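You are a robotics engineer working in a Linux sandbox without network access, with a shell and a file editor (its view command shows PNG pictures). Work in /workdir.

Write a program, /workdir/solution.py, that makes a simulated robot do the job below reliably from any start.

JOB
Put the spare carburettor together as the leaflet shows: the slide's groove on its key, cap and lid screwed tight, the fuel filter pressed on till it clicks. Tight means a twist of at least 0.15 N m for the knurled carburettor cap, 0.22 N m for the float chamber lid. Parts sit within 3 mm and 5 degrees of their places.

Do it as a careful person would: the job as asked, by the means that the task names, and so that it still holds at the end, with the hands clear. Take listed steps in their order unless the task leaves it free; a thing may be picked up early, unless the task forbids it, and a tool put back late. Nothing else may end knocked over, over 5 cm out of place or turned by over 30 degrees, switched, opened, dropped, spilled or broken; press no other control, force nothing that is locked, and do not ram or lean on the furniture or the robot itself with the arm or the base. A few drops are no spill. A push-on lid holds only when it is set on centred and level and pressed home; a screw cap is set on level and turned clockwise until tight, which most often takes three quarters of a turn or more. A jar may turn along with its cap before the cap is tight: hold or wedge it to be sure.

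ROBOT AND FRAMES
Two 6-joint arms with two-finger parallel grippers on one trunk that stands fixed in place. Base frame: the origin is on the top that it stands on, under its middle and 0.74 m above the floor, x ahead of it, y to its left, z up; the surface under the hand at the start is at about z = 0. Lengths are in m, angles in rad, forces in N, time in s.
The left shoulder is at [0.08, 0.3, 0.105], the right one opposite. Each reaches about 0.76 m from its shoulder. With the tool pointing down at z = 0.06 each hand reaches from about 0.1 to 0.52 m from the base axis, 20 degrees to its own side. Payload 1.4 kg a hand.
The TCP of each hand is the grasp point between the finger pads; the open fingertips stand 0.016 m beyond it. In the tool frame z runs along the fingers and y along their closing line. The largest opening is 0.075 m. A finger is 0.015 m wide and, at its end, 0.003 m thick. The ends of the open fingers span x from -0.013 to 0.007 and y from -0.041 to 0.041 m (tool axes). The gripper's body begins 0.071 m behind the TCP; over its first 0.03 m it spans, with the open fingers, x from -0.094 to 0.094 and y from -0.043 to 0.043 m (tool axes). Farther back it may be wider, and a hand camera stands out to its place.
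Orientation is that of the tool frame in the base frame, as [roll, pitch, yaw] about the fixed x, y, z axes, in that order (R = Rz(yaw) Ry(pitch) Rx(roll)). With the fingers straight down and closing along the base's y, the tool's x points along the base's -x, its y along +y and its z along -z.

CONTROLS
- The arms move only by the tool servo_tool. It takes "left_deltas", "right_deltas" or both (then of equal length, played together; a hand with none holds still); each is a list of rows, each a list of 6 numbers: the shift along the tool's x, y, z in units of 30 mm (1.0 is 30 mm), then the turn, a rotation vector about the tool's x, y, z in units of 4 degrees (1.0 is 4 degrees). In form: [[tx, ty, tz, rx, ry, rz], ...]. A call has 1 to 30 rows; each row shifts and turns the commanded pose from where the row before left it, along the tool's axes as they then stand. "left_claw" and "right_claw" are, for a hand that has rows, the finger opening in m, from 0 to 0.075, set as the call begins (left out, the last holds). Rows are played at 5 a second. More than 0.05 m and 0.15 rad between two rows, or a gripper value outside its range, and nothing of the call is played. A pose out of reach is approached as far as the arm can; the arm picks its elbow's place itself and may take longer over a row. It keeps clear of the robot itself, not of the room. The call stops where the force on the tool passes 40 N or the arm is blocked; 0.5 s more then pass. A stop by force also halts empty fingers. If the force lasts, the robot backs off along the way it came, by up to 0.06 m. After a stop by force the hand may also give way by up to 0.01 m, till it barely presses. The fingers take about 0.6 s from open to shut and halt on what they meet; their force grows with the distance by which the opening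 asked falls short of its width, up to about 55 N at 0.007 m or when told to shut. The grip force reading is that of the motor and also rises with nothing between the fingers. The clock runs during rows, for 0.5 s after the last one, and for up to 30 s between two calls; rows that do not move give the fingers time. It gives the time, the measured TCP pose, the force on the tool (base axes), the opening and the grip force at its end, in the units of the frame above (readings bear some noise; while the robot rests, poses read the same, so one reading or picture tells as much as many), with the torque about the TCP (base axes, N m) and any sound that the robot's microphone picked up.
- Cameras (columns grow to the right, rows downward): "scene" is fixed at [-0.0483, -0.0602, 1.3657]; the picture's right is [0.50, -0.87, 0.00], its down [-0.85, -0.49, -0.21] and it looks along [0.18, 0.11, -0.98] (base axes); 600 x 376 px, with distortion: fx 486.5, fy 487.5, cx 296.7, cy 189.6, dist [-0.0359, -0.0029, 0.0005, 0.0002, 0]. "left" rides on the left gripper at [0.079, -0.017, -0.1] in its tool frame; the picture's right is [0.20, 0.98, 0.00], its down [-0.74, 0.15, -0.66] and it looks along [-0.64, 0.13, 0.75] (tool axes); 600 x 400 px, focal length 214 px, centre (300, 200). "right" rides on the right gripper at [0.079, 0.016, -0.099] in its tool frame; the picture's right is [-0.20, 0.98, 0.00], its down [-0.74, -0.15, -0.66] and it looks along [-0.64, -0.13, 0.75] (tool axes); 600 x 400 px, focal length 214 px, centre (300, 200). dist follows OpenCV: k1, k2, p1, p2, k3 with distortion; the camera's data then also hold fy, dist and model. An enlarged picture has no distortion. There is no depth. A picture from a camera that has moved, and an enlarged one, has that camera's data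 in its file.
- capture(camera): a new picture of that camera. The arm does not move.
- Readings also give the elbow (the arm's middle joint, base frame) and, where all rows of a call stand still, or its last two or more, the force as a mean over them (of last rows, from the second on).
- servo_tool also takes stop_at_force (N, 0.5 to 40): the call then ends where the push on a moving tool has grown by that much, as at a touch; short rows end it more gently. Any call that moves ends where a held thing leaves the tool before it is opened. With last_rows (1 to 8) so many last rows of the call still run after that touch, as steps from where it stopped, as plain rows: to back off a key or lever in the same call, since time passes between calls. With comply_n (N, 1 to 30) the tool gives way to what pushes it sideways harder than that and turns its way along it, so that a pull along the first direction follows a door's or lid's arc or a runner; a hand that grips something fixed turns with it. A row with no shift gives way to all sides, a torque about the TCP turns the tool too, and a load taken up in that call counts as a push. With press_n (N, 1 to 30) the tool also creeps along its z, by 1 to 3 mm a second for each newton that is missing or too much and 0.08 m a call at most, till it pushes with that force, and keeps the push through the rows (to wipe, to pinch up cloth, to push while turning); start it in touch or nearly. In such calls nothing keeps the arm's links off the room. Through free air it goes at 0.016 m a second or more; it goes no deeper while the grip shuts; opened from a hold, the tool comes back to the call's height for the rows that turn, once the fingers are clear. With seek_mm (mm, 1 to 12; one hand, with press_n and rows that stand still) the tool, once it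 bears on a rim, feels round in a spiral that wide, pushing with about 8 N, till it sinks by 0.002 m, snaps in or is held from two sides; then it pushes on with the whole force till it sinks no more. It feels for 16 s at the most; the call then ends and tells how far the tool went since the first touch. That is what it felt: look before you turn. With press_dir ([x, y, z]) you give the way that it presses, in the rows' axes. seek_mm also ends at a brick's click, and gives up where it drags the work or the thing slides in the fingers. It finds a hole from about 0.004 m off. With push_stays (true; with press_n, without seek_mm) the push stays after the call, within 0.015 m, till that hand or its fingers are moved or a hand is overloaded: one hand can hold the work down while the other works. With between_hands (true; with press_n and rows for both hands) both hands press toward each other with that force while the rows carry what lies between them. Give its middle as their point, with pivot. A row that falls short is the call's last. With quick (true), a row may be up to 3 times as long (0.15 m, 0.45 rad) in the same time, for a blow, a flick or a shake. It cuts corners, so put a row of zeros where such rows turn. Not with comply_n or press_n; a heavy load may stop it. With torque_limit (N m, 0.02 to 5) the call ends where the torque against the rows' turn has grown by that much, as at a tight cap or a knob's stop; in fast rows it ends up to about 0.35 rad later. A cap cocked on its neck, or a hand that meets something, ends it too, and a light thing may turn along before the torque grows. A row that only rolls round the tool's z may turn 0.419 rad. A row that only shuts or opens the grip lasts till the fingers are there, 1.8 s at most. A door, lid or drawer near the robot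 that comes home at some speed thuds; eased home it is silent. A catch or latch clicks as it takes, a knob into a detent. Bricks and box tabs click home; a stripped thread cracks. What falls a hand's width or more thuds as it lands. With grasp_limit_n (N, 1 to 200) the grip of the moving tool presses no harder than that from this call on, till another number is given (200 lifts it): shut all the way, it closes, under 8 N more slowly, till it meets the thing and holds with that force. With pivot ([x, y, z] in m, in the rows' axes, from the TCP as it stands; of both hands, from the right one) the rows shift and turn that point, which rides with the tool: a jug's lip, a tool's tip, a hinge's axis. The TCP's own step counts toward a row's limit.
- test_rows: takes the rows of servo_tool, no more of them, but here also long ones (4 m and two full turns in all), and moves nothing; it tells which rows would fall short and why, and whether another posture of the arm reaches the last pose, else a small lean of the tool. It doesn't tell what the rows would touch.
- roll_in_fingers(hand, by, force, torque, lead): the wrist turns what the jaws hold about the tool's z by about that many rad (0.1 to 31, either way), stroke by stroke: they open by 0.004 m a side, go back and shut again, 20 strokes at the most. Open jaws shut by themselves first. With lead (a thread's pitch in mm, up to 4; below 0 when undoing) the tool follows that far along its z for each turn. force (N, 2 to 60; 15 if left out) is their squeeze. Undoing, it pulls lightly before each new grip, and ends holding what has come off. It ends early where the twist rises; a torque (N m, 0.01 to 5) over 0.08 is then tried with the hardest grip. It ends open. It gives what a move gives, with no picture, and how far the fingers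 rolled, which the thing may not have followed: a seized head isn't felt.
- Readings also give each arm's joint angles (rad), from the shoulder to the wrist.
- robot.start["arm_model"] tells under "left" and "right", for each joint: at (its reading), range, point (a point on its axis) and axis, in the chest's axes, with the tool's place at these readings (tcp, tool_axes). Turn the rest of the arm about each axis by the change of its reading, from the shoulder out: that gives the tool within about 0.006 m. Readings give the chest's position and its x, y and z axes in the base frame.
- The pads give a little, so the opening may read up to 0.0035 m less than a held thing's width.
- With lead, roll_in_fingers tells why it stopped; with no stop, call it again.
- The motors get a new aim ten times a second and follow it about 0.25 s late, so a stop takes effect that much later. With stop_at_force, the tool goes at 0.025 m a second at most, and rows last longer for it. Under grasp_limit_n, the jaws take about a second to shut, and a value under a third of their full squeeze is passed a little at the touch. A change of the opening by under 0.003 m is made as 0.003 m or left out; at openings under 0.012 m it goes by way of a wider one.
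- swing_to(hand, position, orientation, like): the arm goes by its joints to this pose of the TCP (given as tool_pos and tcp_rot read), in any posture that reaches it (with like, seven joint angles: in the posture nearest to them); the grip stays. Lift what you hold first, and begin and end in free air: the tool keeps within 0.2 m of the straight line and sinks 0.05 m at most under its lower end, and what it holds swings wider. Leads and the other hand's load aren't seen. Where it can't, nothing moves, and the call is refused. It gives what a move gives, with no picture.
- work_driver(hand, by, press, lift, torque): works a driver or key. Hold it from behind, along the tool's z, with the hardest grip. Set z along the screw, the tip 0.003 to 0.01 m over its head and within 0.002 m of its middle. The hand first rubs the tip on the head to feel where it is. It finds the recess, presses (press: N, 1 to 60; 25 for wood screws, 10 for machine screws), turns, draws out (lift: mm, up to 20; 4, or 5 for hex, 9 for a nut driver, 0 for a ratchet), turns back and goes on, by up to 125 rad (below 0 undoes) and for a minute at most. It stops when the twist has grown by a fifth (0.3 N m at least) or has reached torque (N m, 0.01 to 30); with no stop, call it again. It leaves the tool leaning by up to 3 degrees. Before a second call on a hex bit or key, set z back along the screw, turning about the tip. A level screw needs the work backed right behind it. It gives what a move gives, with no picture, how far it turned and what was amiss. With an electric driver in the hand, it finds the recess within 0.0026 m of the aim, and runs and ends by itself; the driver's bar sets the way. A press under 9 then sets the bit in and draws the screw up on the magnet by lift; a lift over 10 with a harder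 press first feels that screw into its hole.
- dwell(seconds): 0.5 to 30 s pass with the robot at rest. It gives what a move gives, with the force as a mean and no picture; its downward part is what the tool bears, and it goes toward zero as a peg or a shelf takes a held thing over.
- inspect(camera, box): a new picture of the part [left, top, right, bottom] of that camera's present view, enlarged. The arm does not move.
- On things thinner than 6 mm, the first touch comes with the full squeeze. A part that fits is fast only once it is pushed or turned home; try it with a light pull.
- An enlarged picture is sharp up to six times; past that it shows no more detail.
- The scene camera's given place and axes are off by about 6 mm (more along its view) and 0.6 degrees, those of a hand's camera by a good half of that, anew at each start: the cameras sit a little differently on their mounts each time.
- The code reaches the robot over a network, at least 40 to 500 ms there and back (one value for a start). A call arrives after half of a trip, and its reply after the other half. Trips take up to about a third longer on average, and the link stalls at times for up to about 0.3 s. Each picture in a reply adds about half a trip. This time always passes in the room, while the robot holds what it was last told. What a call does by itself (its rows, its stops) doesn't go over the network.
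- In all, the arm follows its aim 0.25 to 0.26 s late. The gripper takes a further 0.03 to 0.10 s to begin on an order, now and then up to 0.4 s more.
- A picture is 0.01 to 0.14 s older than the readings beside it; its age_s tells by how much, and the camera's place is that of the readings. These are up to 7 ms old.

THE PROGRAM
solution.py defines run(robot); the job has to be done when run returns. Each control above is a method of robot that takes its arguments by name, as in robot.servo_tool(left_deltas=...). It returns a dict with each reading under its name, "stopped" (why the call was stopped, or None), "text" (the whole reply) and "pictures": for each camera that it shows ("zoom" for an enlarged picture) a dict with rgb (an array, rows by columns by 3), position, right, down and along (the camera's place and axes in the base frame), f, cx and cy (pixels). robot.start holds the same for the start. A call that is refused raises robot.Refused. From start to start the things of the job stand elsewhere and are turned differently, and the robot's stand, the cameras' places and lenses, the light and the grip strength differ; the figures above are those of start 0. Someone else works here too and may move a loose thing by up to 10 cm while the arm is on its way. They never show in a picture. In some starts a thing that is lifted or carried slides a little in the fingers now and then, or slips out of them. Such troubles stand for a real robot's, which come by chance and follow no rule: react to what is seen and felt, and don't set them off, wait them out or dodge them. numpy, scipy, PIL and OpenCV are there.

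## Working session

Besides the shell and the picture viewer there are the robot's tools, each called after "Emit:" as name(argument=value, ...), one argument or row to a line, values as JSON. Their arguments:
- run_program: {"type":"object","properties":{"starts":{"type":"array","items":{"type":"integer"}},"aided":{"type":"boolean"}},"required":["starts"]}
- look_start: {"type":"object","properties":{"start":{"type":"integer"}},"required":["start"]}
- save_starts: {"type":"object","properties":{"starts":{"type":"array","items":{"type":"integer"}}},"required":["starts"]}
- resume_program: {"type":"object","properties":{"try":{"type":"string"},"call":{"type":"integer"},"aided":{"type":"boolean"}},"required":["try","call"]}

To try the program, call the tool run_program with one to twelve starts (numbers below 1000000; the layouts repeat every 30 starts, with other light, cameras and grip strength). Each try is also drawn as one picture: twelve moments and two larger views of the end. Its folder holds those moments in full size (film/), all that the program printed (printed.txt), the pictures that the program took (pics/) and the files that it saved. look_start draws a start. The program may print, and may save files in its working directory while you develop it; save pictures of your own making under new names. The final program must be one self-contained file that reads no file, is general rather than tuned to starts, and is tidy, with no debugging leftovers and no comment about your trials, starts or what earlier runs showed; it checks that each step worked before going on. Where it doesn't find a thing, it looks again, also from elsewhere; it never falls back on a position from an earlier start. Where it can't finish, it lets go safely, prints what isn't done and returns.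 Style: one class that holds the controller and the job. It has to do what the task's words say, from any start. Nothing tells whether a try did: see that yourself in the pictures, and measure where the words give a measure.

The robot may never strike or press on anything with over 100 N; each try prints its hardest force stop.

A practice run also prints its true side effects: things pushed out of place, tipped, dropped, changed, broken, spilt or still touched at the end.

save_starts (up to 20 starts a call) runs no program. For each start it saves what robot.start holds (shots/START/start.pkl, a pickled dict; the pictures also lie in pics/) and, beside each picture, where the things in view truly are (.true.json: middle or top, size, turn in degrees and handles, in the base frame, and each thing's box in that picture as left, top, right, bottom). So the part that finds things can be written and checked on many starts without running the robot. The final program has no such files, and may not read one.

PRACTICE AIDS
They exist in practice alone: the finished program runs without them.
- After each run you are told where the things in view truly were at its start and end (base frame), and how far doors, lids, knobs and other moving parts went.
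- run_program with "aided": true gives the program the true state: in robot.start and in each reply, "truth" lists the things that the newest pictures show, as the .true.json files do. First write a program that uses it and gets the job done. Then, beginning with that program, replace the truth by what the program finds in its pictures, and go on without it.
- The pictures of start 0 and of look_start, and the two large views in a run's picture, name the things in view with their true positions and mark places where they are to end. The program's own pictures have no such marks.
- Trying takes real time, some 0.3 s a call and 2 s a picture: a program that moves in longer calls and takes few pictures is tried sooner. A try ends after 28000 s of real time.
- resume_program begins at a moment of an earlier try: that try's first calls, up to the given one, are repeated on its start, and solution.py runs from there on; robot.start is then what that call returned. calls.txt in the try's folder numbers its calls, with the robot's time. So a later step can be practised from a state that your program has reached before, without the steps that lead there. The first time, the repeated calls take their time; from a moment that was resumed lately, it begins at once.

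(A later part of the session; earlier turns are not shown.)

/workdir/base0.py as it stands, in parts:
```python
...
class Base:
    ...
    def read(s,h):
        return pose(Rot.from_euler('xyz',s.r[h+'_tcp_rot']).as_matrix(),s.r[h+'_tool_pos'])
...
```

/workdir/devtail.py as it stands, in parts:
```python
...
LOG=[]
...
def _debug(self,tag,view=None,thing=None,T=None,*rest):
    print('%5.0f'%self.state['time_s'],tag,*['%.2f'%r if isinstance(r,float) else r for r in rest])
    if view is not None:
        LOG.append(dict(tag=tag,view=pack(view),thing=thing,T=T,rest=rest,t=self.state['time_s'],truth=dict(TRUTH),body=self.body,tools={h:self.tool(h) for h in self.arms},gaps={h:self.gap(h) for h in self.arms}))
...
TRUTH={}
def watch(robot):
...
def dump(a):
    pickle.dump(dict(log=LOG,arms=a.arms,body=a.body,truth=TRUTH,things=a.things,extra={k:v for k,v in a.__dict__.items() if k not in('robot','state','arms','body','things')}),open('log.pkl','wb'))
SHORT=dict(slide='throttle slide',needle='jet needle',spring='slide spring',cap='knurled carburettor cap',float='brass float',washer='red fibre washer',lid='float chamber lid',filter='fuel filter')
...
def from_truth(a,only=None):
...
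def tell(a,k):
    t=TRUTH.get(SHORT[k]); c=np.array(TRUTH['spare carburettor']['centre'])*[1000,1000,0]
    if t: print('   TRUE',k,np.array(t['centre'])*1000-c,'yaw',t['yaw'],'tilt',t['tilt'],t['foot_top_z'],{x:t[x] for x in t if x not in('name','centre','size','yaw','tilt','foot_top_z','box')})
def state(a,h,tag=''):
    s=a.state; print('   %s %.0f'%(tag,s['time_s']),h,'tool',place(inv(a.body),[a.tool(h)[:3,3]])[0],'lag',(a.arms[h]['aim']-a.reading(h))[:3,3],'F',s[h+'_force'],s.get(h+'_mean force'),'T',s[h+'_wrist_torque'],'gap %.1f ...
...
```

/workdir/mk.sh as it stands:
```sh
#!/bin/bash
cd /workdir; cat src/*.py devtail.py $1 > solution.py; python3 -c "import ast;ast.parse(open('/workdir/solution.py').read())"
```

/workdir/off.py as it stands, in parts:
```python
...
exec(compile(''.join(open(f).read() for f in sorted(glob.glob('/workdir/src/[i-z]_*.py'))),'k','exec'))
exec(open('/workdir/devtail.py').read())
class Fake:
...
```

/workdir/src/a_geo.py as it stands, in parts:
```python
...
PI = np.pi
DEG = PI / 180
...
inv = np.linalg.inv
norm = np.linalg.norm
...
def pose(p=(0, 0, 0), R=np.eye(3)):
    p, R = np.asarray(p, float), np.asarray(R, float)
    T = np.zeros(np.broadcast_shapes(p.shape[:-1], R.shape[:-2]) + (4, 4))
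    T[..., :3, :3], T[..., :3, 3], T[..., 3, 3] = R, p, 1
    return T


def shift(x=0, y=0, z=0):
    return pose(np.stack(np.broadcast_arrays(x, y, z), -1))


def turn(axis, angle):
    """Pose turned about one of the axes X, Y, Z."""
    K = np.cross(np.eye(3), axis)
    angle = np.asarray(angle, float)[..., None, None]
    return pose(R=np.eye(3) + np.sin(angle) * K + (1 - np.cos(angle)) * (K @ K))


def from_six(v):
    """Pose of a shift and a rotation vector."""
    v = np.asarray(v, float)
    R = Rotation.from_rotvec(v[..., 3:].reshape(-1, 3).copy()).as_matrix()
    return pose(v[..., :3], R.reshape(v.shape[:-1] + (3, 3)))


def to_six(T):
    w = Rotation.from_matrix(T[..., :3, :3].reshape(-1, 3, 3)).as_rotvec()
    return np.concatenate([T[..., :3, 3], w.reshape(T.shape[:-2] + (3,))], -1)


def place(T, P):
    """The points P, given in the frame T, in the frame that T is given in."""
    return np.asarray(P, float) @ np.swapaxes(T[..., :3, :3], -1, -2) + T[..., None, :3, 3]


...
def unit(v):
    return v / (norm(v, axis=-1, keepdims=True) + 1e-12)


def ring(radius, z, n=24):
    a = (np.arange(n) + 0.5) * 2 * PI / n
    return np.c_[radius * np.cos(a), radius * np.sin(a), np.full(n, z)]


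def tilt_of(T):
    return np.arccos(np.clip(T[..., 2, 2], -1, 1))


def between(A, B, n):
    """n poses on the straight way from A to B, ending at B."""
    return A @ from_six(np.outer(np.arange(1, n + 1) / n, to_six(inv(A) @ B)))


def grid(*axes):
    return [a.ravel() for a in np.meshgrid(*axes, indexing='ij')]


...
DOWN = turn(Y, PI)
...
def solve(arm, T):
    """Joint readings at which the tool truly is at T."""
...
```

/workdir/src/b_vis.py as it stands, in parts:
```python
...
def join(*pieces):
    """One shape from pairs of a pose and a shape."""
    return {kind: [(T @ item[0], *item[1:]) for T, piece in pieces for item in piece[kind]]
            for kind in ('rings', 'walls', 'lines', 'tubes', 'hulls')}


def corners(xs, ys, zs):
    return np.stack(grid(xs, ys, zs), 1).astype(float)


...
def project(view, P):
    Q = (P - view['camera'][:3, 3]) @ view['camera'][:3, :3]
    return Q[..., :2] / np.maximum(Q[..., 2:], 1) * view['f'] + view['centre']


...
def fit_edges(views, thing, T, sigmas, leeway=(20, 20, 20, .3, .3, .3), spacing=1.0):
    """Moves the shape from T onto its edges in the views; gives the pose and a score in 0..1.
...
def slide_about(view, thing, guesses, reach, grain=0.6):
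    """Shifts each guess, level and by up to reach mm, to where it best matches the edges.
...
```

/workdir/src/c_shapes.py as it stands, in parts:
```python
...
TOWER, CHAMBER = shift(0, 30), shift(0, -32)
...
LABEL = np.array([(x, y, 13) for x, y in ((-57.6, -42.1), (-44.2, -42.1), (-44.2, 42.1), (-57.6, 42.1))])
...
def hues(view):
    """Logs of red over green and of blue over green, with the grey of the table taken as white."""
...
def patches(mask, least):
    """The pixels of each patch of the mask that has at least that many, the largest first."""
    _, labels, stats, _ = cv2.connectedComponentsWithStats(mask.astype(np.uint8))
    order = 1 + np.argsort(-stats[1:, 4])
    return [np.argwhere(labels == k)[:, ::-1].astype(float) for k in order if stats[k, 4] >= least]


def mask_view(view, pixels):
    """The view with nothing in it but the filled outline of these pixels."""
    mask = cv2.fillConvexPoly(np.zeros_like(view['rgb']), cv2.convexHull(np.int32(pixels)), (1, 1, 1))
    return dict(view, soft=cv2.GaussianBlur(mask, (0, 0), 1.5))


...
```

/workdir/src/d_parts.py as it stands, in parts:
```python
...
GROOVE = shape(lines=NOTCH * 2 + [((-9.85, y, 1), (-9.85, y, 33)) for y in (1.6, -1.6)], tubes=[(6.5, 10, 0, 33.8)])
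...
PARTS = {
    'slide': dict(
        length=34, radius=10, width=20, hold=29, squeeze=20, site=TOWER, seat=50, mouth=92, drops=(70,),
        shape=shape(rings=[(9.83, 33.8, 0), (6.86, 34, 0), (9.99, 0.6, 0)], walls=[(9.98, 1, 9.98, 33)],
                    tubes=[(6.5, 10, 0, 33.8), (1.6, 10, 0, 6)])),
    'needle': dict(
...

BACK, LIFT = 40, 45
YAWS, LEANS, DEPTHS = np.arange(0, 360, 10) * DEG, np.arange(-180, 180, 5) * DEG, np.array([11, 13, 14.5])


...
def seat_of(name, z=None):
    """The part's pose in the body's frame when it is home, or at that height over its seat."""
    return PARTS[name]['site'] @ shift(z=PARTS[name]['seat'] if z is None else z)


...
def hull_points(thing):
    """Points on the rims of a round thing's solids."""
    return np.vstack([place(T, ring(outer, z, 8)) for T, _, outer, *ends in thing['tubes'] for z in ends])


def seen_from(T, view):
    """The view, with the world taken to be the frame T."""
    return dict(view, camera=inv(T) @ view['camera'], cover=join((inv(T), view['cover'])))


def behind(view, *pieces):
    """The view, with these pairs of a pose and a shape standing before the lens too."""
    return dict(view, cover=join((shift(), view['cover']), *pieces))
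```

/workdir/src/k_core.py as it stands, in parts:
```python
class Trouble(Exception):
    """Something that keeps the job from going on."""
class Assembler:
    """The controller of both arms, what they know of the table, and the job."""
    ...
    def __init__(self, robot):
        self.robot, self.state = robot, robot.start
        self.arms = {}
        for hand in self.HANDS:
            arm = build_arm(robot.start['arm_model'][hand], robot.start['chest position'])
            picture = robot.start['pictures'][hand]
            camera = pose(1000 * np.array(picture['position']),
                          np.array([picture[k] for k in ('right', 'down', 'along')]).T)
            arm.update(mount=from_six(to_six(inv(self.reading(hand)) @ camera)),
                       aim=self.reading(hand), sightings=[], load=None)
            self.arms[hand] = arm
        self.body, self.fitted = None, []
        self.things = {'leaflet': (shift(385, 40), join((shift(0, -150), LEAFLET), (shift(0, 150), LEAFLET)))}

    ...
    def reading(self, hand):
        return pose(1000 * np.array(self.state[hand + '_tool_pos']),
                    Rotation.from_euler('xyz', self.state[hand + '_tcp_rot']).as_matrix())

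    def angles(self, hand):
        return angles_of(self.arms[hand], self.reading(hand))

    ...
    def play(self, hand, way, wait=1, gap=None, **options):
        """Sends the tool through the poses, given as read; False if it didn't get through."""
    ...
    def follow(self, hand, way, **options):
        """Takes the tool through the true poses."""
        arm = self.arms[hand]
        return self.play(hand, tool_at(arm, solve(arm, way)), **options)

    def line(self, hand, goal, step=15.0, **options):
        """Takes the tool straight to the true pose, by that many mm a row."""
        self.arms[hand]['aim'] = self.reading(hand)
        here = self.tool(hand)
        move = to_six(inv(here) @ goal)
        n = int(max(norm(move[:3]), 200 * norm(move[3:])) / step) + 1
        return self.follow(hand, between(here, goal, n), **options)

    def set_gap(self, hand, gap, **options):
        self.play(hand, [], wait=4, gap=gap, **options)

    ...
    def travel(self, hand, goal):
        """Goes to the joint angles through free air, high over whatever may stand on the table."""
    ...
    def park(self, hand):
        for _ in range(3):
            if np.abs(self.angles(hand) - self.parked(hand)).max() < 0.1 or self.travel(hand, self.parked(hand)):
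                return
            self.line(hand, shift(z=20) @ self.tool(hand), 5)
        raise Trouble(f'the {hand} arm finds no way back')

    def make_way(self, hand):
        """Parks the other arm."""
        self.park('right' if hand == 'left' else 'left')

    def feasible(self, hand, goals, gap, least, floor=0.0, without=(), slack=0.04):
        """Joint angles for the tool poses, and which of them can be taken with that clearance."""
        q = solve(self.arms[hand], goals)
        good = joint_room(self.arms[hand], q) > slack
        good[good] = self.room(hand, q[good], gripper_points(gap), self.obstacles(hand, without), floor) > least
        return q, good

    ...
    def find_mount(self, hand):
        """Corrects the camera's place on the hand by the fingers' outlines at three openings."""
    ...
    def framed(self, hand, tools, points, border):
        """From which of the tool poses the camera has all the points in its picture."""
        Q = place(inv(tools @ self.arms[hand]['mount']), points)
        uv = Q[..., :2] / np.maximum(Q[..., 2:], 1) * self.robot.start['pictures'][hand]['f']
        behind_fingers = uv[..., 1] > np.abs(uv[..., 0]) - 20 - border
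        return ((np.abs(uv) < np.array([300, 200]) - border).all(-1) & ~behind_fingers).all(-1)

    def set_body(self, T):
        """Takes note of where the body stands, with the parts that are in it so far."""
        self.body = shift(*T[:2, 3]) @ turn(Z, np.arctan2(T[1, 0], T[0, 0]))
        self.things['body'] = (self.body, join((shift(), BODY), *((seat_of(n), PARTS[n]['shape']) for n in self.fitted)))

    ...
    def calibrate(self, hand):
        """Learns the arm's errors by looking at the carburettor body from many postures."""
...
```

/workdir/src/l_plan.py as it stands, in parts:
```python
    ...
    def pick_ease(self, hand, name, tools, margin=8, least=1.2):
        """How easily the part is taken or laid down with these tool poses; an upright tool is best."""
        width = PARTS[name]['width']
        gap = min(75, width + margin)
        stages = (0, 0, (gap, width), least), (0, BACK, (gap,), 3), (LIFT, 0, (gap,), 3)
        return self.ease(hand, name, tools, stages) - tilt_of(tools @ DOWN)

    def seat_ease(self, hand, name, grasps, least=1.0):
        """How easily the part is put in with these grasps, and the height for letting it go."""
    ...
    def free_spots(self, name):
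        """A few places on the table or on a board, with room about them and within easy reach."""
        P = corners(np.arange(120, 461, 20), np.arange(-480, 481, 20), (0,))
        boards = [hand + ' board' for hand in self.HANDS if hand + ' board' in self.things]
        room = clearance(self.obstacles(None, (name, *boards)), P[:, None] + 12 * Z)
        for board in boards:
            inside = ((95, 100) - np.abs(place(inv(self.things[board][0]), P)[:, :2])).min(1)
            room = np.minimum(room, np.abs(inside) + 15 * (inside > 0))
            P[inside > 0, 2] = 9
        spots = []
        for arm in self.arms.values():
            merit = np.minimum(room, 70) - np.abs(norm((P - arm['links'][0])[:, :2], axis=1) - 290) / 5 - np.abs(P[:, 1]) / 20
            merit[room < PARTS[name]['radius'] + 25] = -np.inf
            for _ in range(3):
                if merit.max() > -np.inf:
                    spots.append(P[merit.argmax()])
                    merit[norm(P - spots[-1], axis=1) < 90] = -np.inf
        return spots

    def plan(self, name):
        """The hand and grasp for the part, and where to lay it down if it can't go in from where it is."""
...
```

```bash
cd /workdir; cat > src/m_handle.py <<'E'

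    # -------------------------------------------------------------- measuring

    def part_view(self, hand, name, T, margin):
        """An enlarged picture of the part, made ready for fitting its edges."""
        points = place(T, hull_points(PARTS[name]['shape']))
        view = self.view(hand, points, margin)
        return spring_view(view, points.mean(0)) if name == 'spring' else view

    def measure_lying(self, hand, name):
        """Measures from close by where the part rests; if it isn't there, it is forgotten."""
        T, thing = self.things.pop(name)
        view = self.part_view(hand, name, T, 14)
        view = behind(view, *(item for key, item in self.things.items() if key == 'body' or 'stands' in key))
        loose = 0.02 if tilt_of(T) < 0.05 else 0.08
        leeway = (4, 4, 1, loose, loose, .3)
        fits = [fit_edges([view], thing, start, (1.2, 1, .7, .5, .4, .3), leeway, 0.6)
                for start in [T] + slide_about(view, thing, T[None], 10)]
        T0 = T
        T, score = max(fits, key=lambda fit: fit[1])
        if name == 'slide' and tilt_of(T) < 0.7 and score > 0.4:
            T = slide_about(view, GROOVE, T @ turn(Z, np.arange(0, 360, 3) * DEG), 0.25, 0.2)[0]
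            T, score = fit_edges([view], KEYED_SLIDE, T, (.4, .3, .25), leeway, 0.6)
        self.debug('lying ' + name, view, thing, T, score, to_six(inv(T0) @ T) * [1, 1, 1, 57, 57, 57])
        if score > 0.4:
            self.things[name] = (T, thing)
        return name in self.things

    def holding(self, hand):
        """Whether the fingers still have their load; if not, it is forgotten."""
        load = self.arms[hand]['load']
        if load is not None and self.gap(hand) < PARTS[load['name']]['width'] - 4.5:
            self.debug('LOST', None, None, None, load['name'], self.gap(hand))
            self.arms[hand]['load'] = None
        return self.arms[hand]['load'] is not None

    def measure_held(self, hand):
        """Measures how the part sits in the fingers; False if it is no longer there."""
        if not self.holding(hand):
            return False
        load, tool = self.arms[hand]['load'], self.tool(hand)
        name, grip = load['name'], load['grip']
        view = seen_from(tool, behind(self.part_view(hand, name, tool @ grip, 9), self.things['body']))
        thing = KEYED_SLIDE if name == 'slide' and load['keyed'] else PARTS[name]['shape']
        middle = pose(place(grip, [PARTS[name]['hold'] * Z])[0])
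        down = -tool[2, :3] * (1, 0, 1)

        def fit(slid, swung):
            start = pose(slid * down) @ middle @ turn(Y, swung * DEG) @ inv(middle) @ grip
            T, score = fit_edges([view], thing, start, (1.5, 1.2, 1, .7, .5, .4, .3, .3), (1, .5, 1, .02, .08, .05), 0.6)
            return T, score - 0.04 * bool(slid or swung)

        fits = [fit(slid, 0) for slid in (0, -3, 3, -6, 6)]
        if max(score for _, score in fits) < 0.52:
            fits += [fit(*moved) for moved in zip(*grid((-10, -5, 0, 5), (-32, -24, -16, -8, 8, 16, 24, 32)))]
        T, score = max(fits, key=lambda fit: fit[1])
        self.debug('held ' + name, seen_from(inv(tool), view), thing, tool @ T, score, to_six(T @ inv(grip))[3:] * 57, (T - grip)[:3, 3], self.gap(hand), self.state[hand + '_finger_force'])
        if score > 0.35:
            load['grip'] = T
        return True

    def measure_body(self, hand):
        """The body's pose as this hand sees it from where it is."""
        load, thing = self.arms[hand]['load'], self.things['body'][1]
        view = self.view(hand, place(self.body, LANDMARKS), 5)
        if load is not None:
            view = behind(view, (self.tool(hand) @ load['grip'], PARTS[load['name']]['shape']))
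        middle = shift(z=75)
        thing = join((inv(middle), thing))
        T, score = fit_edges([view], thing, self.body @ middle, (2, 1.5, 1, 1, .6, .5, .4), (2, 2, 1, .001, .001, .01))
        self.debug('body', view, thing, T, score, to_six(inv(self.body @ middle) @ T) * [1, 1, 1, 57, 57, 57])
        T = T @ inv(middle)
        if score < 0.42:
            return self.body
        moved = to_six(inv(self.body) @ T)
        if norm(moved[:2]) > 2.5 or abs(moved[5]) > 2 * DEG:
            self.set_body(T)
        return T

    def height_on_site(self, hand, name):
        """Looks at the part's place on the body; gives the height at which it sits there, or None."""
        part = PARTS[name]
        if not self.look_down(hand, place(self.body, [seat_of(name, part['seat'] + part['length'])[:3, 3]])[0]):
            return None
        body = self.measure_body(hand)
        view = behind(self.part_view(hand, name, body @ seat_of(name, part['seat'] + 5), 8), (body, self.things['body'][1]))
        found = []
        for z in np.arange(part['seat'] - 2, part['mouth'] + 1):
            T, score = fit_edges([view], part['shape'], body @ seat_of(name, z), (.7, .5, .4, .3), (.25, .25, .5, .02, .02, .01), 0.6)
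            found.append((score, T))
        self.debug('scores', None, None, None, np.array([f[0] for f in found]))
        score, T = max(found, key=lambda item: item[0])
        self.debug('site ' + name, view, part['shape'], T, score, to_six(inv(body @ seat_of(name)) @ T) * [1, 1, 1, 57, 57, 57])
        return (inv(body) @ T)[2, 3] if score > 0.4 else None

    # -------------------------------------------------------------- handling

    def settle(self, hand, goal, **options):
        """Goes straight to the true pose and makes up for what the soft joints leave over."""
        arm = self.arms[hand]
        if not self.line(hand, goal, wait=2, **options):
            return False
        want = arm['aim']
        for _ in range(2):
            miss = to_six(inv(self.reading(hand)) @ want)
            if not 0.4 < norm(miss[:3]) < 4:
                break
            self.play(hand, arm['aim'] @ from_six(miss), wait=2)
        self.debug('settle', None, None, None, to_six(inv(self.reading(hand)) @ want) * [1, 1, 1, 57, 57, 57])
        return norm((self.reading(hand) - want)[:3, 3]) < 4

    def rise(self, hand, by):
        return self.line(hand, shift(z=by) @ self.tool(hand), 6, wait=2)

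    def let_go(self, hand):
        name = self.arms[hand]['load']['name']
        self.arms[hand]['load'] = None
        self.set_gap(hand, PARTS[name]['width'] + 8)

    def pick(self, hand, name, grasp):
        """Takes the part with that grasp and lifts it; False if it has to be found or planned anew."""
        arm, part, planned = self.arms[hand], PARTS[name], self.things[name][0]
        roomy = self.pick_ease(hand, name, (planned @ grasp)[None], 16, 2)[0] > -np.inf
        gap = part['width'] + (16 if roomy else 8)
        self.make_way(hand)
        self.set_gap(hand, gap, grasp_limit_n=200)
        if not self.travel(hand, solve(arm, planned @ grasp @ shift(z=-BACK))):
            return False
        for back in (14, 0):
            ready = self.measure_lying(hand, name)
            if ready:
                T = self.things[name][0]
                moved = to_six(inv(planned) @ T)
                ready = (norm(moved[:3]) < 12 and norm(moved[3:]) < 12 * DEG
                         and self.pick_ease(hand, name, (T @ grasp)[None], least=0)[0] > -np.inf
                         and self.settle(hand, T @ grasp @ shift(z=-back), step=8))
            if not ready:
                self.line(hand, planned @ grasp @ shift(z=-BACK))
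                return False
        taken = self.tool(hand)
        self.play(hand, [], wait=8, gap=0, grasp_limit_n=part['squeeze'])
        self.debug('grip', None, None, None, self.gap(hand), self.state[hand + '_finger_force'])
        if abs(self.gap(hand) - part['width'] + 1) > 3:
            self.set_gap(hand, gap)
            self.line(hand, taken @ shift(z=-BACK))
            return False
        grip = inv(taken) @ self.things.pop(name)[0]
        grip[1, 3] -= place(grip, [part['hold'] * Z])[0, 1]
        arm['load'] = dict(name=name, grip=grip, points=hull_points(part['shape']), taken=taken, keyed=tilt_of(T) < 0.7)
        self.rise(hand, LIFT)
        return self.measure_held(hand)

    def lay_down(self, hand, rest=None):
        """Lays the held part down at that pose, or else where it was taken."""
        arm = self.arms[hand]
        load = arm['load']
        name, tool = load['name'], shift(z=1) @ load['taken']
        if rest is not None:
            goals = rest @ turn(Z, YAWS[:1 if name == 'slide' and load['keyed'] else None])
            merit = self.pick_ease(hand, name, goals @ inv(load['grip']), least=0)
            rest = goals[merit.argmax()] if merit.max() > -np.inf else None
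            tool = tool if rest is None else rest @ inv(load['grip'])
        self.travel(hand, solve(arm, shift(z=LIFT) @ tool))
        if not self.measure_held(hand):
            return
        tool = tool if rest is None else rest @ inv(load['grip'])
        self.settle(hand, shift(z=6) @ tool, step=8)
        self.line(hand, shift(z=-0.7) @ tool, 2, wait=2)
        self.things[name] = (self.tool(hand) @ load['grip'], PARTS[name]['shape'])
        self.let_go(hand)
        self.line(hand, tool @ shift(z=-BACK), 8, wait=2)
        self.measure_lying(hand, name)

    def insert(self, hand):
        """Sets the held part into or onto its place; False if it is still held or lost."""
        arm = self.arms[hand]
        load = arm['load']
        name, part = load['name'], PARTS[load['name']]
        for _ in range(3):
            spins = turn(Z, YAWS[:1 if name == 'slide' else None])
            merit, drops = self.seat_ease(hand, name, spins @ inv(load['grip']), least=0)
            if merit.max() == -np.inf:
                return False
            spin, drop = spins[merit.argmax()], drops[merit.argmax()]

            def tool_at_height(body, z):
                return body @ seat_of(name, z) @ spin @ inv(load['grip'])

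            if not self.travel(hand, solve(arm, tool_at_height(self.body, part['mouth'] + 10))):
                return False
            for over in (4, 2.5):
                body = self.measure_body(hand)
                if not self.measure_held(hand):
                    return False
                self.settle(hand, tool_at_height(body, part['mouth'] + over), step=5)
            if name == 'filter':
                self.press_test(hand, lambda z: tool_at_height(body, z))
            self.follow(hand, between(tool_at_height(body, part['mouth'] + over), tool_at_height(body, drop), 10), wait=2)
            if not self.measure_held(hand):
                return False
            miss = (inv(body @ seat_of(name, drop)) @ self.tool(hand) @ load['grip'])[:3, 3]
            self.debug('inserted', None, None, None, miss, drop)
            if miss[2] < 2.5:
                self.let_go(hand)
                self.rise(hand, 22)
                return True
            self.rise(hand, part['mouth'] + 10 - drop)
        return False

    # -------------------------------------------------------------- screwing

    def screw_tool(self, axis, z, yaw):
        """The tool's pose about a cap whose lower end is at the height z."""
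        return axis @ shift(z=z + 7.5) @ turn(Z, yaw) @ DOWN @ shift(0, 0, -12.5)

    def stroke_range(self, hand, name):
        """The longest run of yaws through which the open hand turns freely about the part, clockwise."""
        part, yaws = PARTS[name], np.arange(360, -360, -5) * DEG
        free = np.ones(len(yaws), bool)
        for z, margin, least in ((part['seat'], 0, 1.5), (part['seat'], 15, 2.5), (part['seat'] + 22, 8, 3)):
            tools = self.screw_tool(self.body @ part['site'], z, yaws)
            free &= self.feasible(hand, tools, part['width'] + margin, least, without=(name,), slack=0.08)[1]
        runs = np.split(np.arange(len(yaws)), np.flatnonzero(np.diff(free)) + 1)
        return max((yaws[run] for run in runs if free[run[0]]), key=len, default=yaws[:0])[:45]

    def twist(self, hand):
        return self.state[hand + '_wrist_torque'][2]

    def screw(self, name):
        """Turns the part that rests on its neck down, stroke by stroke, until it is tight."""
        part = PARTS[name]
        hand, yaws = max(((hand, self.stroke_range(hand, name)) for hand in self.HANDS), key=lambda item: len(item[1]))
        self.debug('strokes', None, None, None, hand, np.degrees(yaws[[0, -1]]))
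        if len(yaws) < 8:
            raise Trouble(f'no hand can turn the {name}')
        arm, z, turned = self.arms[hand], part['drops'][0], 0.0
        self.things[name] = (self.body @ seat_of(name, z), part['shape'])
        self.make_way(hand)
        self.set_gap(hand, part['width'] + 9, grasp_limit_n=200)
        self.travel(hand, solve(arm, self.screw_tool(self.body @ part['site'], z + 22, yaws[0])))
        way = np.linspace(yaws[0], yaws[-1], int((yaws[0] - yaws[-1]) / 0.135) + 2)
        while turned < 5 * 2 * PI:
            if not self.measure_lying(hand, name):
                return False
            axis = shift(*self.things[name][0][:2, 3]) @ pose(R=self.body[:3, :3])
            self.settle(hand, self.screw_tool(axis, z, way[0]), step=6)
            self.play(hand, [], wait=5, gap=0)
            sunk = np.maximum(z - (way[0] - way) / (2 * PI), part['seat'])
            self.follow(hand, self.screw_tool(axis, sunk - 0.4, way)[1:], torque_limit=part['twist'] + 0.1)
            self.state_line(hand, 'stroke')
            reached = way[0] - (way[0] - np.arctan2(*(inv(axis) @ self.tool(hand) @ DOWN)[1::-1, 0]) + 0.3) % (2 * PI) + 0.3
            turned += way[0] - reached
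            z = max(z - (way[0] - reached) / (2 * PI), part['seat'])
            tight = False
            while self.state['stopped'] or self.twist(hand) > part['twist'] + 0.05:
                tight = self.twist(hand) > 1.7 * part['twist'] + 0.12
                if tight or reached < way[-1] + 3 * DEG:
                    break
                reached -= 3 * DEG
                self.follow(hand, self.screw_tool(axis, z - 0.4, reached), wait=2)
                self.state_line(hand, 'tighten')
            self.set_gap(hand, part['width'] + 9)
            self.debug('turned', None, None, None, turned / DEG, z, tight)
            if tight:
                self.rise(hand, 22)
                return True
            self.things[name] = (axis @ shift(z=z), part['shape'])
            self.follow(hand, self.screw_tool(axis, z, way[way > reached][::-1]), wait=2)
        self.rise(hand, 22)
        return False
E
cat > src/n_job.py <<'E'

    # -------------------------------------------------------------- the job

    def fit(self, name):
        """Brings one part to its place and checks that it is home."""
        part = PARTS[name]
        for _ in range(12):
            if name not in self.things:
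                self.search(name)
            hand, grasp, rest = self.plan(name)
            if not self.pick(hand, name, grasp):
                continue
            if rest is not None or not self.insert(hand):
                if self.holding(hand):
                    self.lay_down(hand, rest)
                continue
            if 'twist' in part and not self.screw(name):
                continue
            self.things.pop(name, None)
            height = self.height_on_site(self.active, name)
            if height is not None and abs(height - part['seat']) < 2.5:
                self.fitted.append(name)
                self.set_body(self.body)
                return
            if self.soft_check(name, height):
                return
            if height is not None:
                self.things[name] = (self.body @ seat_of(name, height), part['shape'])
        raise Trouble(f'the {name} does not go in')
E
python3 - <<'E'
s=open('/workdir/src/d_parts.py').read()
s=s.replace('''
BACK, LIFT = 40, 45
''','''KEYED_SLIDE = join((shift(), PARTS['slide']['shape']), (shift(), GROOVE))
LANDMARKS = np.vstack([LABEL, place(CHAMBER, ring(26, 70)), place(TOWER, ring(18, 92))])

BACK, LIFT = 40, 45
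''')
s+='''

def spring_view(view, near):
    """The view with nothing in it but the outline of the spring, if that shows near the point."""
    red, blue = hues(view)
    size = view['f'] / norm(near - view['camera'][:3, 3])
    mask = cv2.morphologyEx(np.uint8((blue + red / 2 > 0.22) & (blue - red > 0.4)), cv2.MORPH_CLOSE,
                            np.ones((int(1.5 * size) | 1,) * 2))
    found = [p for p in patches(mask, 12 * size ** 2) if norm(p - project(view, near), axis=1).min() < 14 * size]
    return mask_view(view, np.vstack(found) if found else [(0, 0)])
'''
open('/workdir/src/d_parts.py','w').write(s)
s=open('/workdir/src/k_core.py').read()
s=s.replace('''        """Parks the other arm."""
''','''        """Parks the other arm."""
        self.active = hand
''').replace("self.body, self.fitted = None, []","self.body, self.fitted, self.active = None, [], None")
s+='''
    def look_down(self, hand, point):
        """Takes the camera as nearly straight over the point as it can."""
        yaw, lean, back, height = grid(YAWS[::2], np.arange(-20, 21, 10) * DEG, (0, 20, 40, 60), (30, 50))
        goals = pose(point) @ turn(Z, yaw) @ turn(Y, lean) @ shift(back, 0, height) @ DOWN
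        q, good = self.feasible(hand, goals, self.gap(hand), 8)
        good &= self.framed(hand, goals, point + corners((-20, 20), (-20, 20), (0,)), 5)
        eye = unit((goals @ self.arms[hand]['mount'])[:, :3, 3] - point)
        cost = np.maximum(np.arccos(eye[:, 2]), 17 * DEG) + norm(q - self.angles(hand), axis=1) / 20
        return any(self.travel(hand, q[k]) for k in np.flatnonzero(good)[np.argsort(cost[good])][:3])
'''
open('/workdir/src/k_core.py','w').write(s)
s=open('/workdir/src/l_plan.py').read()
s=s.replace("corners(np.arange(120, 461, 20)","corners(np.arange(160, 461, 20)")
open('/workdir/src/l_plan.py','w').write(s)
s=open('/workdir/devtail.py').read()
s+='''
Assembler.state_line=lambda a,h,tag:state(a,h,tag)
def _soft(a,name,height):
    print('CHECK FAILED',name,height); tell(a,name); a.fitted.append(name); a.set_body(a.body); return True
Assembler.soft_check=_soft
def truth_search(a,name):
    h=a.active or 'left'; a.set_gap(h,0); a.park(h)
    TRUTH.pop(SHORT[name],None)
    a.robot.capture(camera='scene')
    for h in a.HANDS:
        if SHORT[name] not in TRUTH: a.view(h)
    if SHORT[name] not in TRUTH: raise Trouble('no truth for '+name)
    from_truth(a,name); print('FROM TRUTH',name); tell(a,name)
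if not hasattr(Assembler,'search'): Assembler.search=truth_search
def press_test(a,h,at):
    for z in np.arange(91,70,-1.5):
        a.follow(h,at(z),wait=2); state(a,h,'z%.1f'%z); print([l for l in a.state['text'].split('\\n') if not l.startswith(('left','right','time','chest','stopped'))])
        if z%3==1: a.measure_held.__func__; a.debug('press',a.view(h,place(a.body@CHAMBER,[(0,0,75),(0,0,125)]),10)); tell(a,'filter')
Assembler.press_test=press_test
'''
open('/workdir/devtail.py','w').write(s)
E
cat > x6.py <<'E'
def run(robot):
    a=Assembler(watch(robot))
    try:
        for h in a.HANDS: a.park(h)
        for h in a.HANDS:
            a.make_way(h); a.find_mount(h); a.calibrate(h)
        a.park(h); robot.capture(camera='scene'); from_truth(a); del LOG[:]
        for n in PARTS:
            print('=======',n); a.fit(n); tell(a,n)
            pickle.dump(dict(log=[],arms=a.arms,body=a.body,truth=TRUTH,things=a.things,extra=dict(fitted=a.fitted,active=a.active)),open(f'after_{n}.pkl','wb'))
        for h in a.HANDS: a.park(h)
    finally: dump(a)
E
./mk.sh x6.py; grep -n "def watch" -A16 devtail.py | head -30
```

```text
15:def watch(robot):
16-    def wrapped(f,name):
17-        def g(**kw):
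18-            r=f(**kw)
19-            for t in r.get('truth') or []: TRUTH[t['name']]=t
20-            if r.get('stopped') or 'out of reach' in r['text']: print('   !',name,r.get('stopped'),[l for l in r['text'].split('\n') if 'reach' in l])
21-            return r
22-        return g
23-    class R: pass
24-    w=R(); w.start=robot.start; w.Refused=robot.Refused
25-    for t in robot.start.get('truth') or []: TRUTH[t['name']]=t
26-    for n in('servo_tool','capture','inspect','dwell','roll_in_fingers','test_rows','swing_to'): setattr(w,n,wrapped(getattr(robot,n),n))
27-    return w
28-def dump(a):
29-    pickle.dump(dict(log=LOG,arms=a.arms,body=a.body,truth=TRUTH,things=a.things,extra={k:v for k,v in a.__dict__.items() if k not in('robot','state','arms','body','things')}),open('log.pkl','wb'))
30-SHORT=dict(slide='throttle slide',needle='jet needle',spring='slide spring',cap='knurled carburettor cap',float='brass float',washer='red fibre washer',lid='float chamber lid',filter='fuel filter')
31-def restore(a,path):
```

```bash
cd /workdir; python3 - <<'E'
s=open('/workdir/devtail.py').read()
s=s.replace("            r=f(**kw)\n","            r=f(**kw); CALLS[0]+=1\n").replace("LOG=[]\n","LOG=[]; CALLS=[0]\n")
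s=s.replace("print('%5.0f'%self.state['time_s'],tag,","print('%5.0f #%d'%(self.state['time_s'],CALLS[0]),tag,")
open('/workdir/devtail.py','w').write(s)
E
./mk.sh x6.py
```

```text
(no output)
```

Emit:
run_program(
  starts=[5,3,0],
  aided=true,
)

```text
start 5: the program crashed; ended at 460 s after 214 calls; force stops 0; side effects: none; picture: runs/023_start5/film.png
truly, at the start (base frame, m): spare carburettor middle [0.235, -0.023, 0.046], turned -90.0 degrees; throttle slide middle [0.436, 0.229, 0.017], turned -179.0 degrees; slide spring middle [0.278, 0.133, 0.013], turned -108.0 degrees; brass float middle [0.362, -0.291, 0.027], turned -7.0 degrees; red fibre washer middle [0.25, -0.333, 0.018], turned -90.0 degrees; knurled carburettor cap middle [0.21, 0.222, 0.022], turned 114.0 degrees; float chamber lid middle [0.155, -0.4, 0.013], turned -92.0 degrees; fuel filter middle [0.35, -0.149, 0.01], turned -64.0 degrees; float parts board middle [0.295, -0.288, 0.01], turned -90.0 degrees; slide parts board middle [0.261, 0.291, 0.023], turned -80.0 degrees; carburettor leaflet middle [0.576, -0.042, 0.133], turned -89.0 degrees
truly, at the end (base frame, m): spare carburettor middle [0.235, -0.023, 0.046], turned -90.0 degrees; throttle slide middle [0.235, 0.007, 0.067], turned -93.0 degrees; jet needle middle [0.229, 0.264, 0.013], turned -98.0 degrees; slide spring middle [0.278, 0.133, 0.013], turned -108.0 degrees; brass float middle [0.362, -0.291, 0.027], turned -7.0 degrees; red fibre washer middle [0.25, -0.333, 0.018], turned -90.0 degrees; knurled carburettor cap middle [0.211, 0.222, 0.022], turned 114.0 degrees; float chamber lid middle [0.155, -0.4, 0.013], turned -92.0 degrees; fuel filter middle [0.35, -0.149, 0.01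], turned -64.0 degrees; slide parts board middle [0.262, 0.291, 0.023], turned -80.0 degrees; float parts board middle [0.295, -0.288, 0.01], turned -90.0 degrees; carburettor leaflet middle [0.576, -0.042, 0.133], turned -89.0 degrees
0.21] 6.20 17.10
  380 #161 body 0.71 [ 0.77 -0.19  0.02  0.   -0.04  0.21]
  380 #162 held needle 0.53 [ 0.35 -0.47 -0.56] [-0.42 -0.17  0.19] 6.20 17.80
  385 #165 settle [ 0.42 -0.13 -0.55  0.09 -0.12 -0.19]
  385 #166 body 0.72 [-0.1  -0.68 -0.07  0.01 -0.07 -0.05]
  385 #167 held needle 0.57 [ 0.26 -0.   -0.42] [-0.19 -0.1   0.24] 6.20 17.40
  390 #170 settle [-0.45  0.19  0.06  0.11 -0.01  0.11]
  393 #172 held needle 0.55 [ 0.42  0.7  -0.69] [-0.18  0.31 -0.29] 6.20 18.10
  393 #172 inserted [ 4.43 -6.55  4.85] 58
  398 #175 body 0.70 [ 0.85 -0.24 -0.19 -0.02 -0.06  0.16]
  398 #176 held needle 0.43 [-0.7   2.53  1.39] [0.26 0.61 0.06] 6.20 18.50
  404 #179 settle [ 0.04 -0.37  0.25 -0.12  0.2   0.18]
  404 #180 body 0.72 [ 1.49 -0.34  0.22 -0.06 -0.04  0.19]
  404 #181 held needle 0.50 [-0.28  0.33  0.57] [0.09 0.2  0.18] 6.20 17.80
  410 #184 settle [0.69 0.11 0.29 0.07 0.24 0.01]
  413 #186 held needle 0.56 [ 0.3   1.74 -0.67] [-0.12  0.13 -0.22] 6.50 17.80
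  413 #186 inserted [ 3.92 -4.99  4.82] 58
  419 #189 body 0.70 [ 1.56 -0.19  0.12 -0.02  0.05  0.13]
  419 #190 held needle 0.67 [-0.93 -0.06  2.08] [ 0.45  0.45 -0.06] 6.20 18.30
  424 #193 settle [ 0.51  0.29 -0.05 -0.25  0.09  0.04]
  424 #194 body 0.69 [ 2.15  0.11  0.39 -0.04  0.06  0.21]
  424 #195 held needle 0.64 [-0.12  0.17  0.26] [ 0.2   0.06 -0.04] 6.20 17.70
  429 #198 settle [ 0.07 -0.15  0.08 -0.07 -0.09 -0.03]
  432 #200 held needle 0.54 [ -0.29 -32.55  -0.23] [-21.11   0.33   1.85] 6.70 16.00
  432 #200 inserted [ 35.25 -14.84  16.42] 58
  442 #203 held needle 0.53 [-0.59 34.53  0.73] [20.69  0.34 -6.4 ] 6.70 15.30
  448 #206 settle [-2.14  0.88  0.1  -0.37 -0.22  0.12]
  454 #210 lying needle 0.23 [-8.32  7.08 -1.43 -0.4  -0.33  0.25]
FROM TRUTH needle
   TRUE needle [ -6. 287.  13.] yaw -98.0 tilt 90 [0.008, 0.018] {}
Traceback (most recent call last):
  File "solution.py", line 1389, in run
    print('=======',n); a.fit(n); tell(a,n)
                        ~~~~~^^^
  File "solution.py", line 1285, in fit
    hand, grasp, rest = self.plan(name)
                        ~~~~~~~~~^^^^^^
  File "solution.py", line 1001, in plan
    raise Trouble(f'no hand can bring the {name} from where it lies')
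<run_path>.Trouble: no hand can bring the needle from where it lies

start 3: the program crashed; ended at 542 s after 139 calls; force stops 0; side effects: none; picture: runs/023_start3/film.png
truly, at the start (base frame, m): spare carburettor middle [0.235, 0.027, 0.046], turned -90.0 degrees; throttle slide middle [0.394, 0.316, 0.01], turned -80.0 degrees; jet needle middle [0.316, 0.288, 0.033], turned -83.0 degrees; slide spring middle [0.41, 0.284, 0.013], turned -89.0 degrees; brass float middle [0.382, -0.093, 0.018], turned 59.0 degrees; red fibre washer middle [0.236, -0.274, 0.018], turned -87.0 degrees; knurled carburettor cap middle [0.376, 0.161, 0.013], turned 174.0 degrees; float chamber lid middle [0.138, -0.144, 0.013], turned 88.0 degrees; fuel filter middle [0.423, -0.255, 0.01], turned -159.0 degrees; slide parts board middle [0.271, 0.328, 0.023], turned -83.0 degrees; float parts board middle [0.279, -0.228, 0.01], turned -87.0 degrees; carburettor leaflet middle [0.564, 0.045, 0.133], turned -90.0 degrees
truly, at the end (base frame, m): spare carburettor middle [0.235, 0.027, 0.046], turned -90.0 degrees; throttle slide middle [0.473, 0.354, 0.01], turned 122.0 degrees; jet needle middle [0.316, 0.288, 0.033], turned -83.0 degrees; slide spring middle [0.41, 0.284, 0.013], turned -89.0 degrees; brass float middle [0.382, -0.093, 0.018], turned 59.0 degrees; red fibre washer middle [0.236, -0.274, 0.018], turned -87.0 degrees; knurled carburettor cap middle [0.376, 0.161, 0.013], turned 174.0 degrees; float chamber lid middle [0.138, -0.144, 0.013], turned 88.0 degrees; fuel filter middle [0.423, -0.255, 0.01], turned -159.0 degrees; slide parts board middle [0.271, 0.328, 0.023], turned -83.0 degrees; float parts board middle [0.279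, -0.228, 0.01], turned -87.0 degrees; carburettor leaflet middle [0.564, 0.045, 0.133], turned -90.0 degrees
lide [238. 327.  10.] yaw 122.0 tilt 90 [-0.003, 0.022] {}
  265 #86 plan slide left [  0. -55.] 14.50 -0.75 -0.39 (array([300., 140.,   0.]), array([0., 0., 1.]))
  289 #89 lying slide 0.45 [ 0.   -8.99 -6.04  0.2   7.45  0.03]
  291 #90 plan slide left [180.  95.] 14.50 -3.46 0.11 (array([315.97, 145.81,  10.  ]), array([-0.94, -0.34,  0.  ]))
  318 #94 lying slide 0.16 [ 0.4  -2.03 -6.19 -1.3   3.7  -0.23]
FROM TRUTH slide
   TRUE slide [238. 327.  10.] yaw 122.0 tilt 90 [-0.003, 0.022] {}
  326 #98 plan slide left [  0. -55.] 14.50 -0.75 -0.39 (array([300., 140.,   0.]), array([0., 0., 1.]))
  351 #101 lying slide 0.45 [-0.02 -9.1  -5.68  0.11  7.92  0.01]
  353 #102 plan slide left [180.  95.] 14.50 -3.48 0.09 (array([315.97, 145.81,  10.  ]), array([-0.94, -0.34,  0.  ]))
  380 #106 lying slide 0.17 [ 0.79 -2.47 -5.42 -2.72  1.84 -0.44]
FROM TRUTH slide
   TRUE slide [238. 327.  10.] yaw 122.0 tilt 90 [-0.003, 0.022] {}
  389 #110 plan slide left [  0. -55.] 14.50 -0.75 -0.39 (array([300., 140.,   0.]), array([0., 0., 1.]))
  414 #113 lying slide 0.45 [ 0.   -9.15 -5.2   0.13  7.81  0.02]
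  416 #114 plan slide left [180.  95.] 14.50 -3.47 0.10 (array([315.97, 145.81,  10.  ]), array([-0.94, -0.34,  0.  ]))
  443 #118 lying slide 0.16 [ 1.02 -2.05 -6.27 -2.61  0.99 -0.38]
FROM TRUTH slide
   TRUE slide [238. 327.  10.] yaw 122.0 tilt 90 [-0.003, 0.022] {}
  452 #122 plan slide left [  0. -55.] 14.50 -0.75 -0.39 (array([300., 140.,   0.]), array([0., 0., 1.]))
  478 #125 lying slide 0.45 [-0.04 -9.16 -5.6   0.19  7.9   0.02]
  479 #126 plan slide left [180.  95.] 14.50 -3.47 0.09 (array([315.97, 145.81,  10.  ]), array([-0.94, -0.34,  0.  ]))
  506 #130 lying slide 0.18 [ 0.   -2.52 -1.11 -1.17  5.82 -0.27]
FROM TRUTH slide
   TRUE slide [238. 327.  10.] yaw 122.0 tilt 90 [-0.003, 0.022] {}
  515 #134 plan slide left [  0. -55.] 14.50 -0.75 -0.39 (array([300., 140.,   0.]), array([0., 0., 1.]))
  540 #137 lying slide 0.44 [-0.09 -8.58 -6.26  0.28  8.17  0.04]
Traceback (most recent call last):
  File "solution.py", line 1389, in run
    print('=======',n); a.fit(n); tell(a,n)
                        ~~~~~^^^
  File "solution.py", line 1304, in fit
    raise Trouble(f'the {name} does not go in')
<run_path>.Trouble: the slide does not go in

start 0: the program crashed; ended at 745 s after 228 calls; force stops 0; side effects: none; picture: runs/023_start0/film.png
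truly, at the start (base frame, m): spare carburettor middle [0.285, 0.077, 0.046], turned -90.0 degrees; throttle slide middle [0.207, 0.473, 0.017], turned -106.0 degrees; jet needle middle [0.385, 0.297, 0.033], turned -90.0 degrees; slide spring middle [0.391, 0.221, 0.005], turned -11.0 degrees; brass float middle [0.197, -0.235, 0.018], turned -164.0 degrees; red fibre washer middle [0.3, -0.233, 0.018], turned -90.0 degrees; float chamber lid middle [0.405, -0.192, 0.022], turned -144.0 degrees; fuel filter middle [0.461, -0.055, 0.01], turned -133.0 degrees; slide parts board middle [0.345, 0.342, 0.023], turned -90.0 degrees; float parts board middle [0.345, -0.188, 0.01], turned -90.0 degrees; carburettor leaflet middle [0.614, 0.039, 0.133], turned -95.0 degrees
truly, at the end (base frame, m): spare carburettor middle [0.285, 0.077, 0.046], turned -90.0 degrees; throttle slide middle [0.285, 0.107, 0.067], turned -90.0 degrees; jet needle middle [0.285, 0.107, 0.054], turned -113.0 degrees; slide spring middle [0.391, 0.221, 0.005], turned -11.0 degrees; brass float middle [0.197, -0.235, 0.018], turned -164.0 degrees; red fibre washer middle [0.3, -0.233, 0.018], turned -90.0 degrees; float chamber lid middle [0.405, -0.192, 0.022], turned -144.0 degrees; fuel filter middle [0.461, -0.055, 0.01], turned -133.0 degrees; slide parts board middle [0.345, 0.342, 0.023], turned -90.0 degrees; float parts board middle [0.345, -0.188, 0.01], turned -90.0 degrees; carburettor leaflet middle [0.614, 0.039, 0.133], turned -95.0 degrees
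rray([0.17, 0.98, 0.  ]))
  487 #177 lying spring 0.19 [-0.1   5.8  -9.04 -2.16 -0.2   0.01]
FROM TRUTH spring
   TRUE spring [106. 144.   5.] yaw -11.0 tilt 90 [-0.002, 0.013] {}
  495 #181 plan spring left [180.  90.] 14.50 -2.31 0.06 (array([157.74, 107.2 ,   5.74]), array([0.17, 0.98, 0.  ]))
  523 #184 lying spring 0.21 [ 0.02  6.47 -9.17 -1.21  0.58 -0.01]
FROM TRUTH spring
   TRUE spring [106. 144.   5.] yaw -11.0 tilt 90 [-0.002, 0.013] {}
  531 #188 plan spring left [180.  90.] 14.50 -2.31 0.06 (array([157.74, 107.2 ,   5.74]), array([0.17, 0.98, 0.  ]))
  560 #191 lying spring 0.21 [-0.    6.55 -8.83 -1.71  0.74 -0.02]
FROM TRUTH spring
   TRUE spring [106. 144.   5.] yaw -11.0 tilt 90 [-0.002, 0.013] {}
  568 #195 plan spring left [180.  90.] 14.50 -2.31 0.06 (array([157.74, 107.2 ,   5.74]), array([0.17, 0.98, 0.  ]))
  596 #198 lying spring 0.20 [-0.08  5.81 -8.67 -2.07 -0.34  0.01]
FROM TRUTH spring
   TRUE spring [106. 144.   5.] yaw -11.0 tilt 90 [-0.002, 0.013] {}
  605 #202 plan spring left [180.  90.] 14.50 -2.31 0.06 (array([157.74, 107.2 ,   5.74]), array([0.17, 0.98, 0.  ]))
  634 #205 lying spring 0.20 [ 0.04  7.33 -9.09 -0.64  0.77 -0.01]
FROM TRUTH spring
   TRUE spring [106. 144.   5.] yaw -11.0 tilt 90 [-0.002, 0.013] {}
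  642 #209 plan spring left [180.  90.] 14.50 -2.31 0.06 (array([157.74, 107.2 ,   5.74]), array([0.17, 0.98, 0.  ]))
  671 #212 lying spring 0.20 [-0.1   6.46 -9.11 -1.84  0.34 -0.01]
FROM TRUTH spring
   TRUE spring [106. 144.   5.] yaw -11.0 tilt 90 [-0.002, 0.013] {}
  679 #216 plan spring left [180.  90.] 14.50 -2.31 0.06 (array([157.74, 107.2 ,   5.74]), array([0.17, 0.98, 0.  ]))
  707 #219 lying spring 0.20 [-0.02  6.45 -9.33 -1.72 -0.04 -0.  ]
FROM TRUTH spring
   TRUE spring [106. 144.   5.] yaw -11.0 tilt 90 [-0.002, 0.013] {}
  715 #223 plan spring left [180.  90.] 14.50 -2.31 0.06 (array([157.74, 107.2 ,   5.74]), array([0.17, 0.98, 0.  ]))
  743 #226 lying spring 0.20 [ 0.04  6.27 -8.8  -2.02  0.17 -0.01]
Traceback (most recent call last):
  File "solution.py", line 1389, in run
    print('=======',n); a.fit(n); tell(a,n)
                        ~~~~~^^^
  File "solution.py", line 1304, in fit
    raise Trouble(f'the {name} does not go in')
<run_path>.Trouble: the spring does not go in
```

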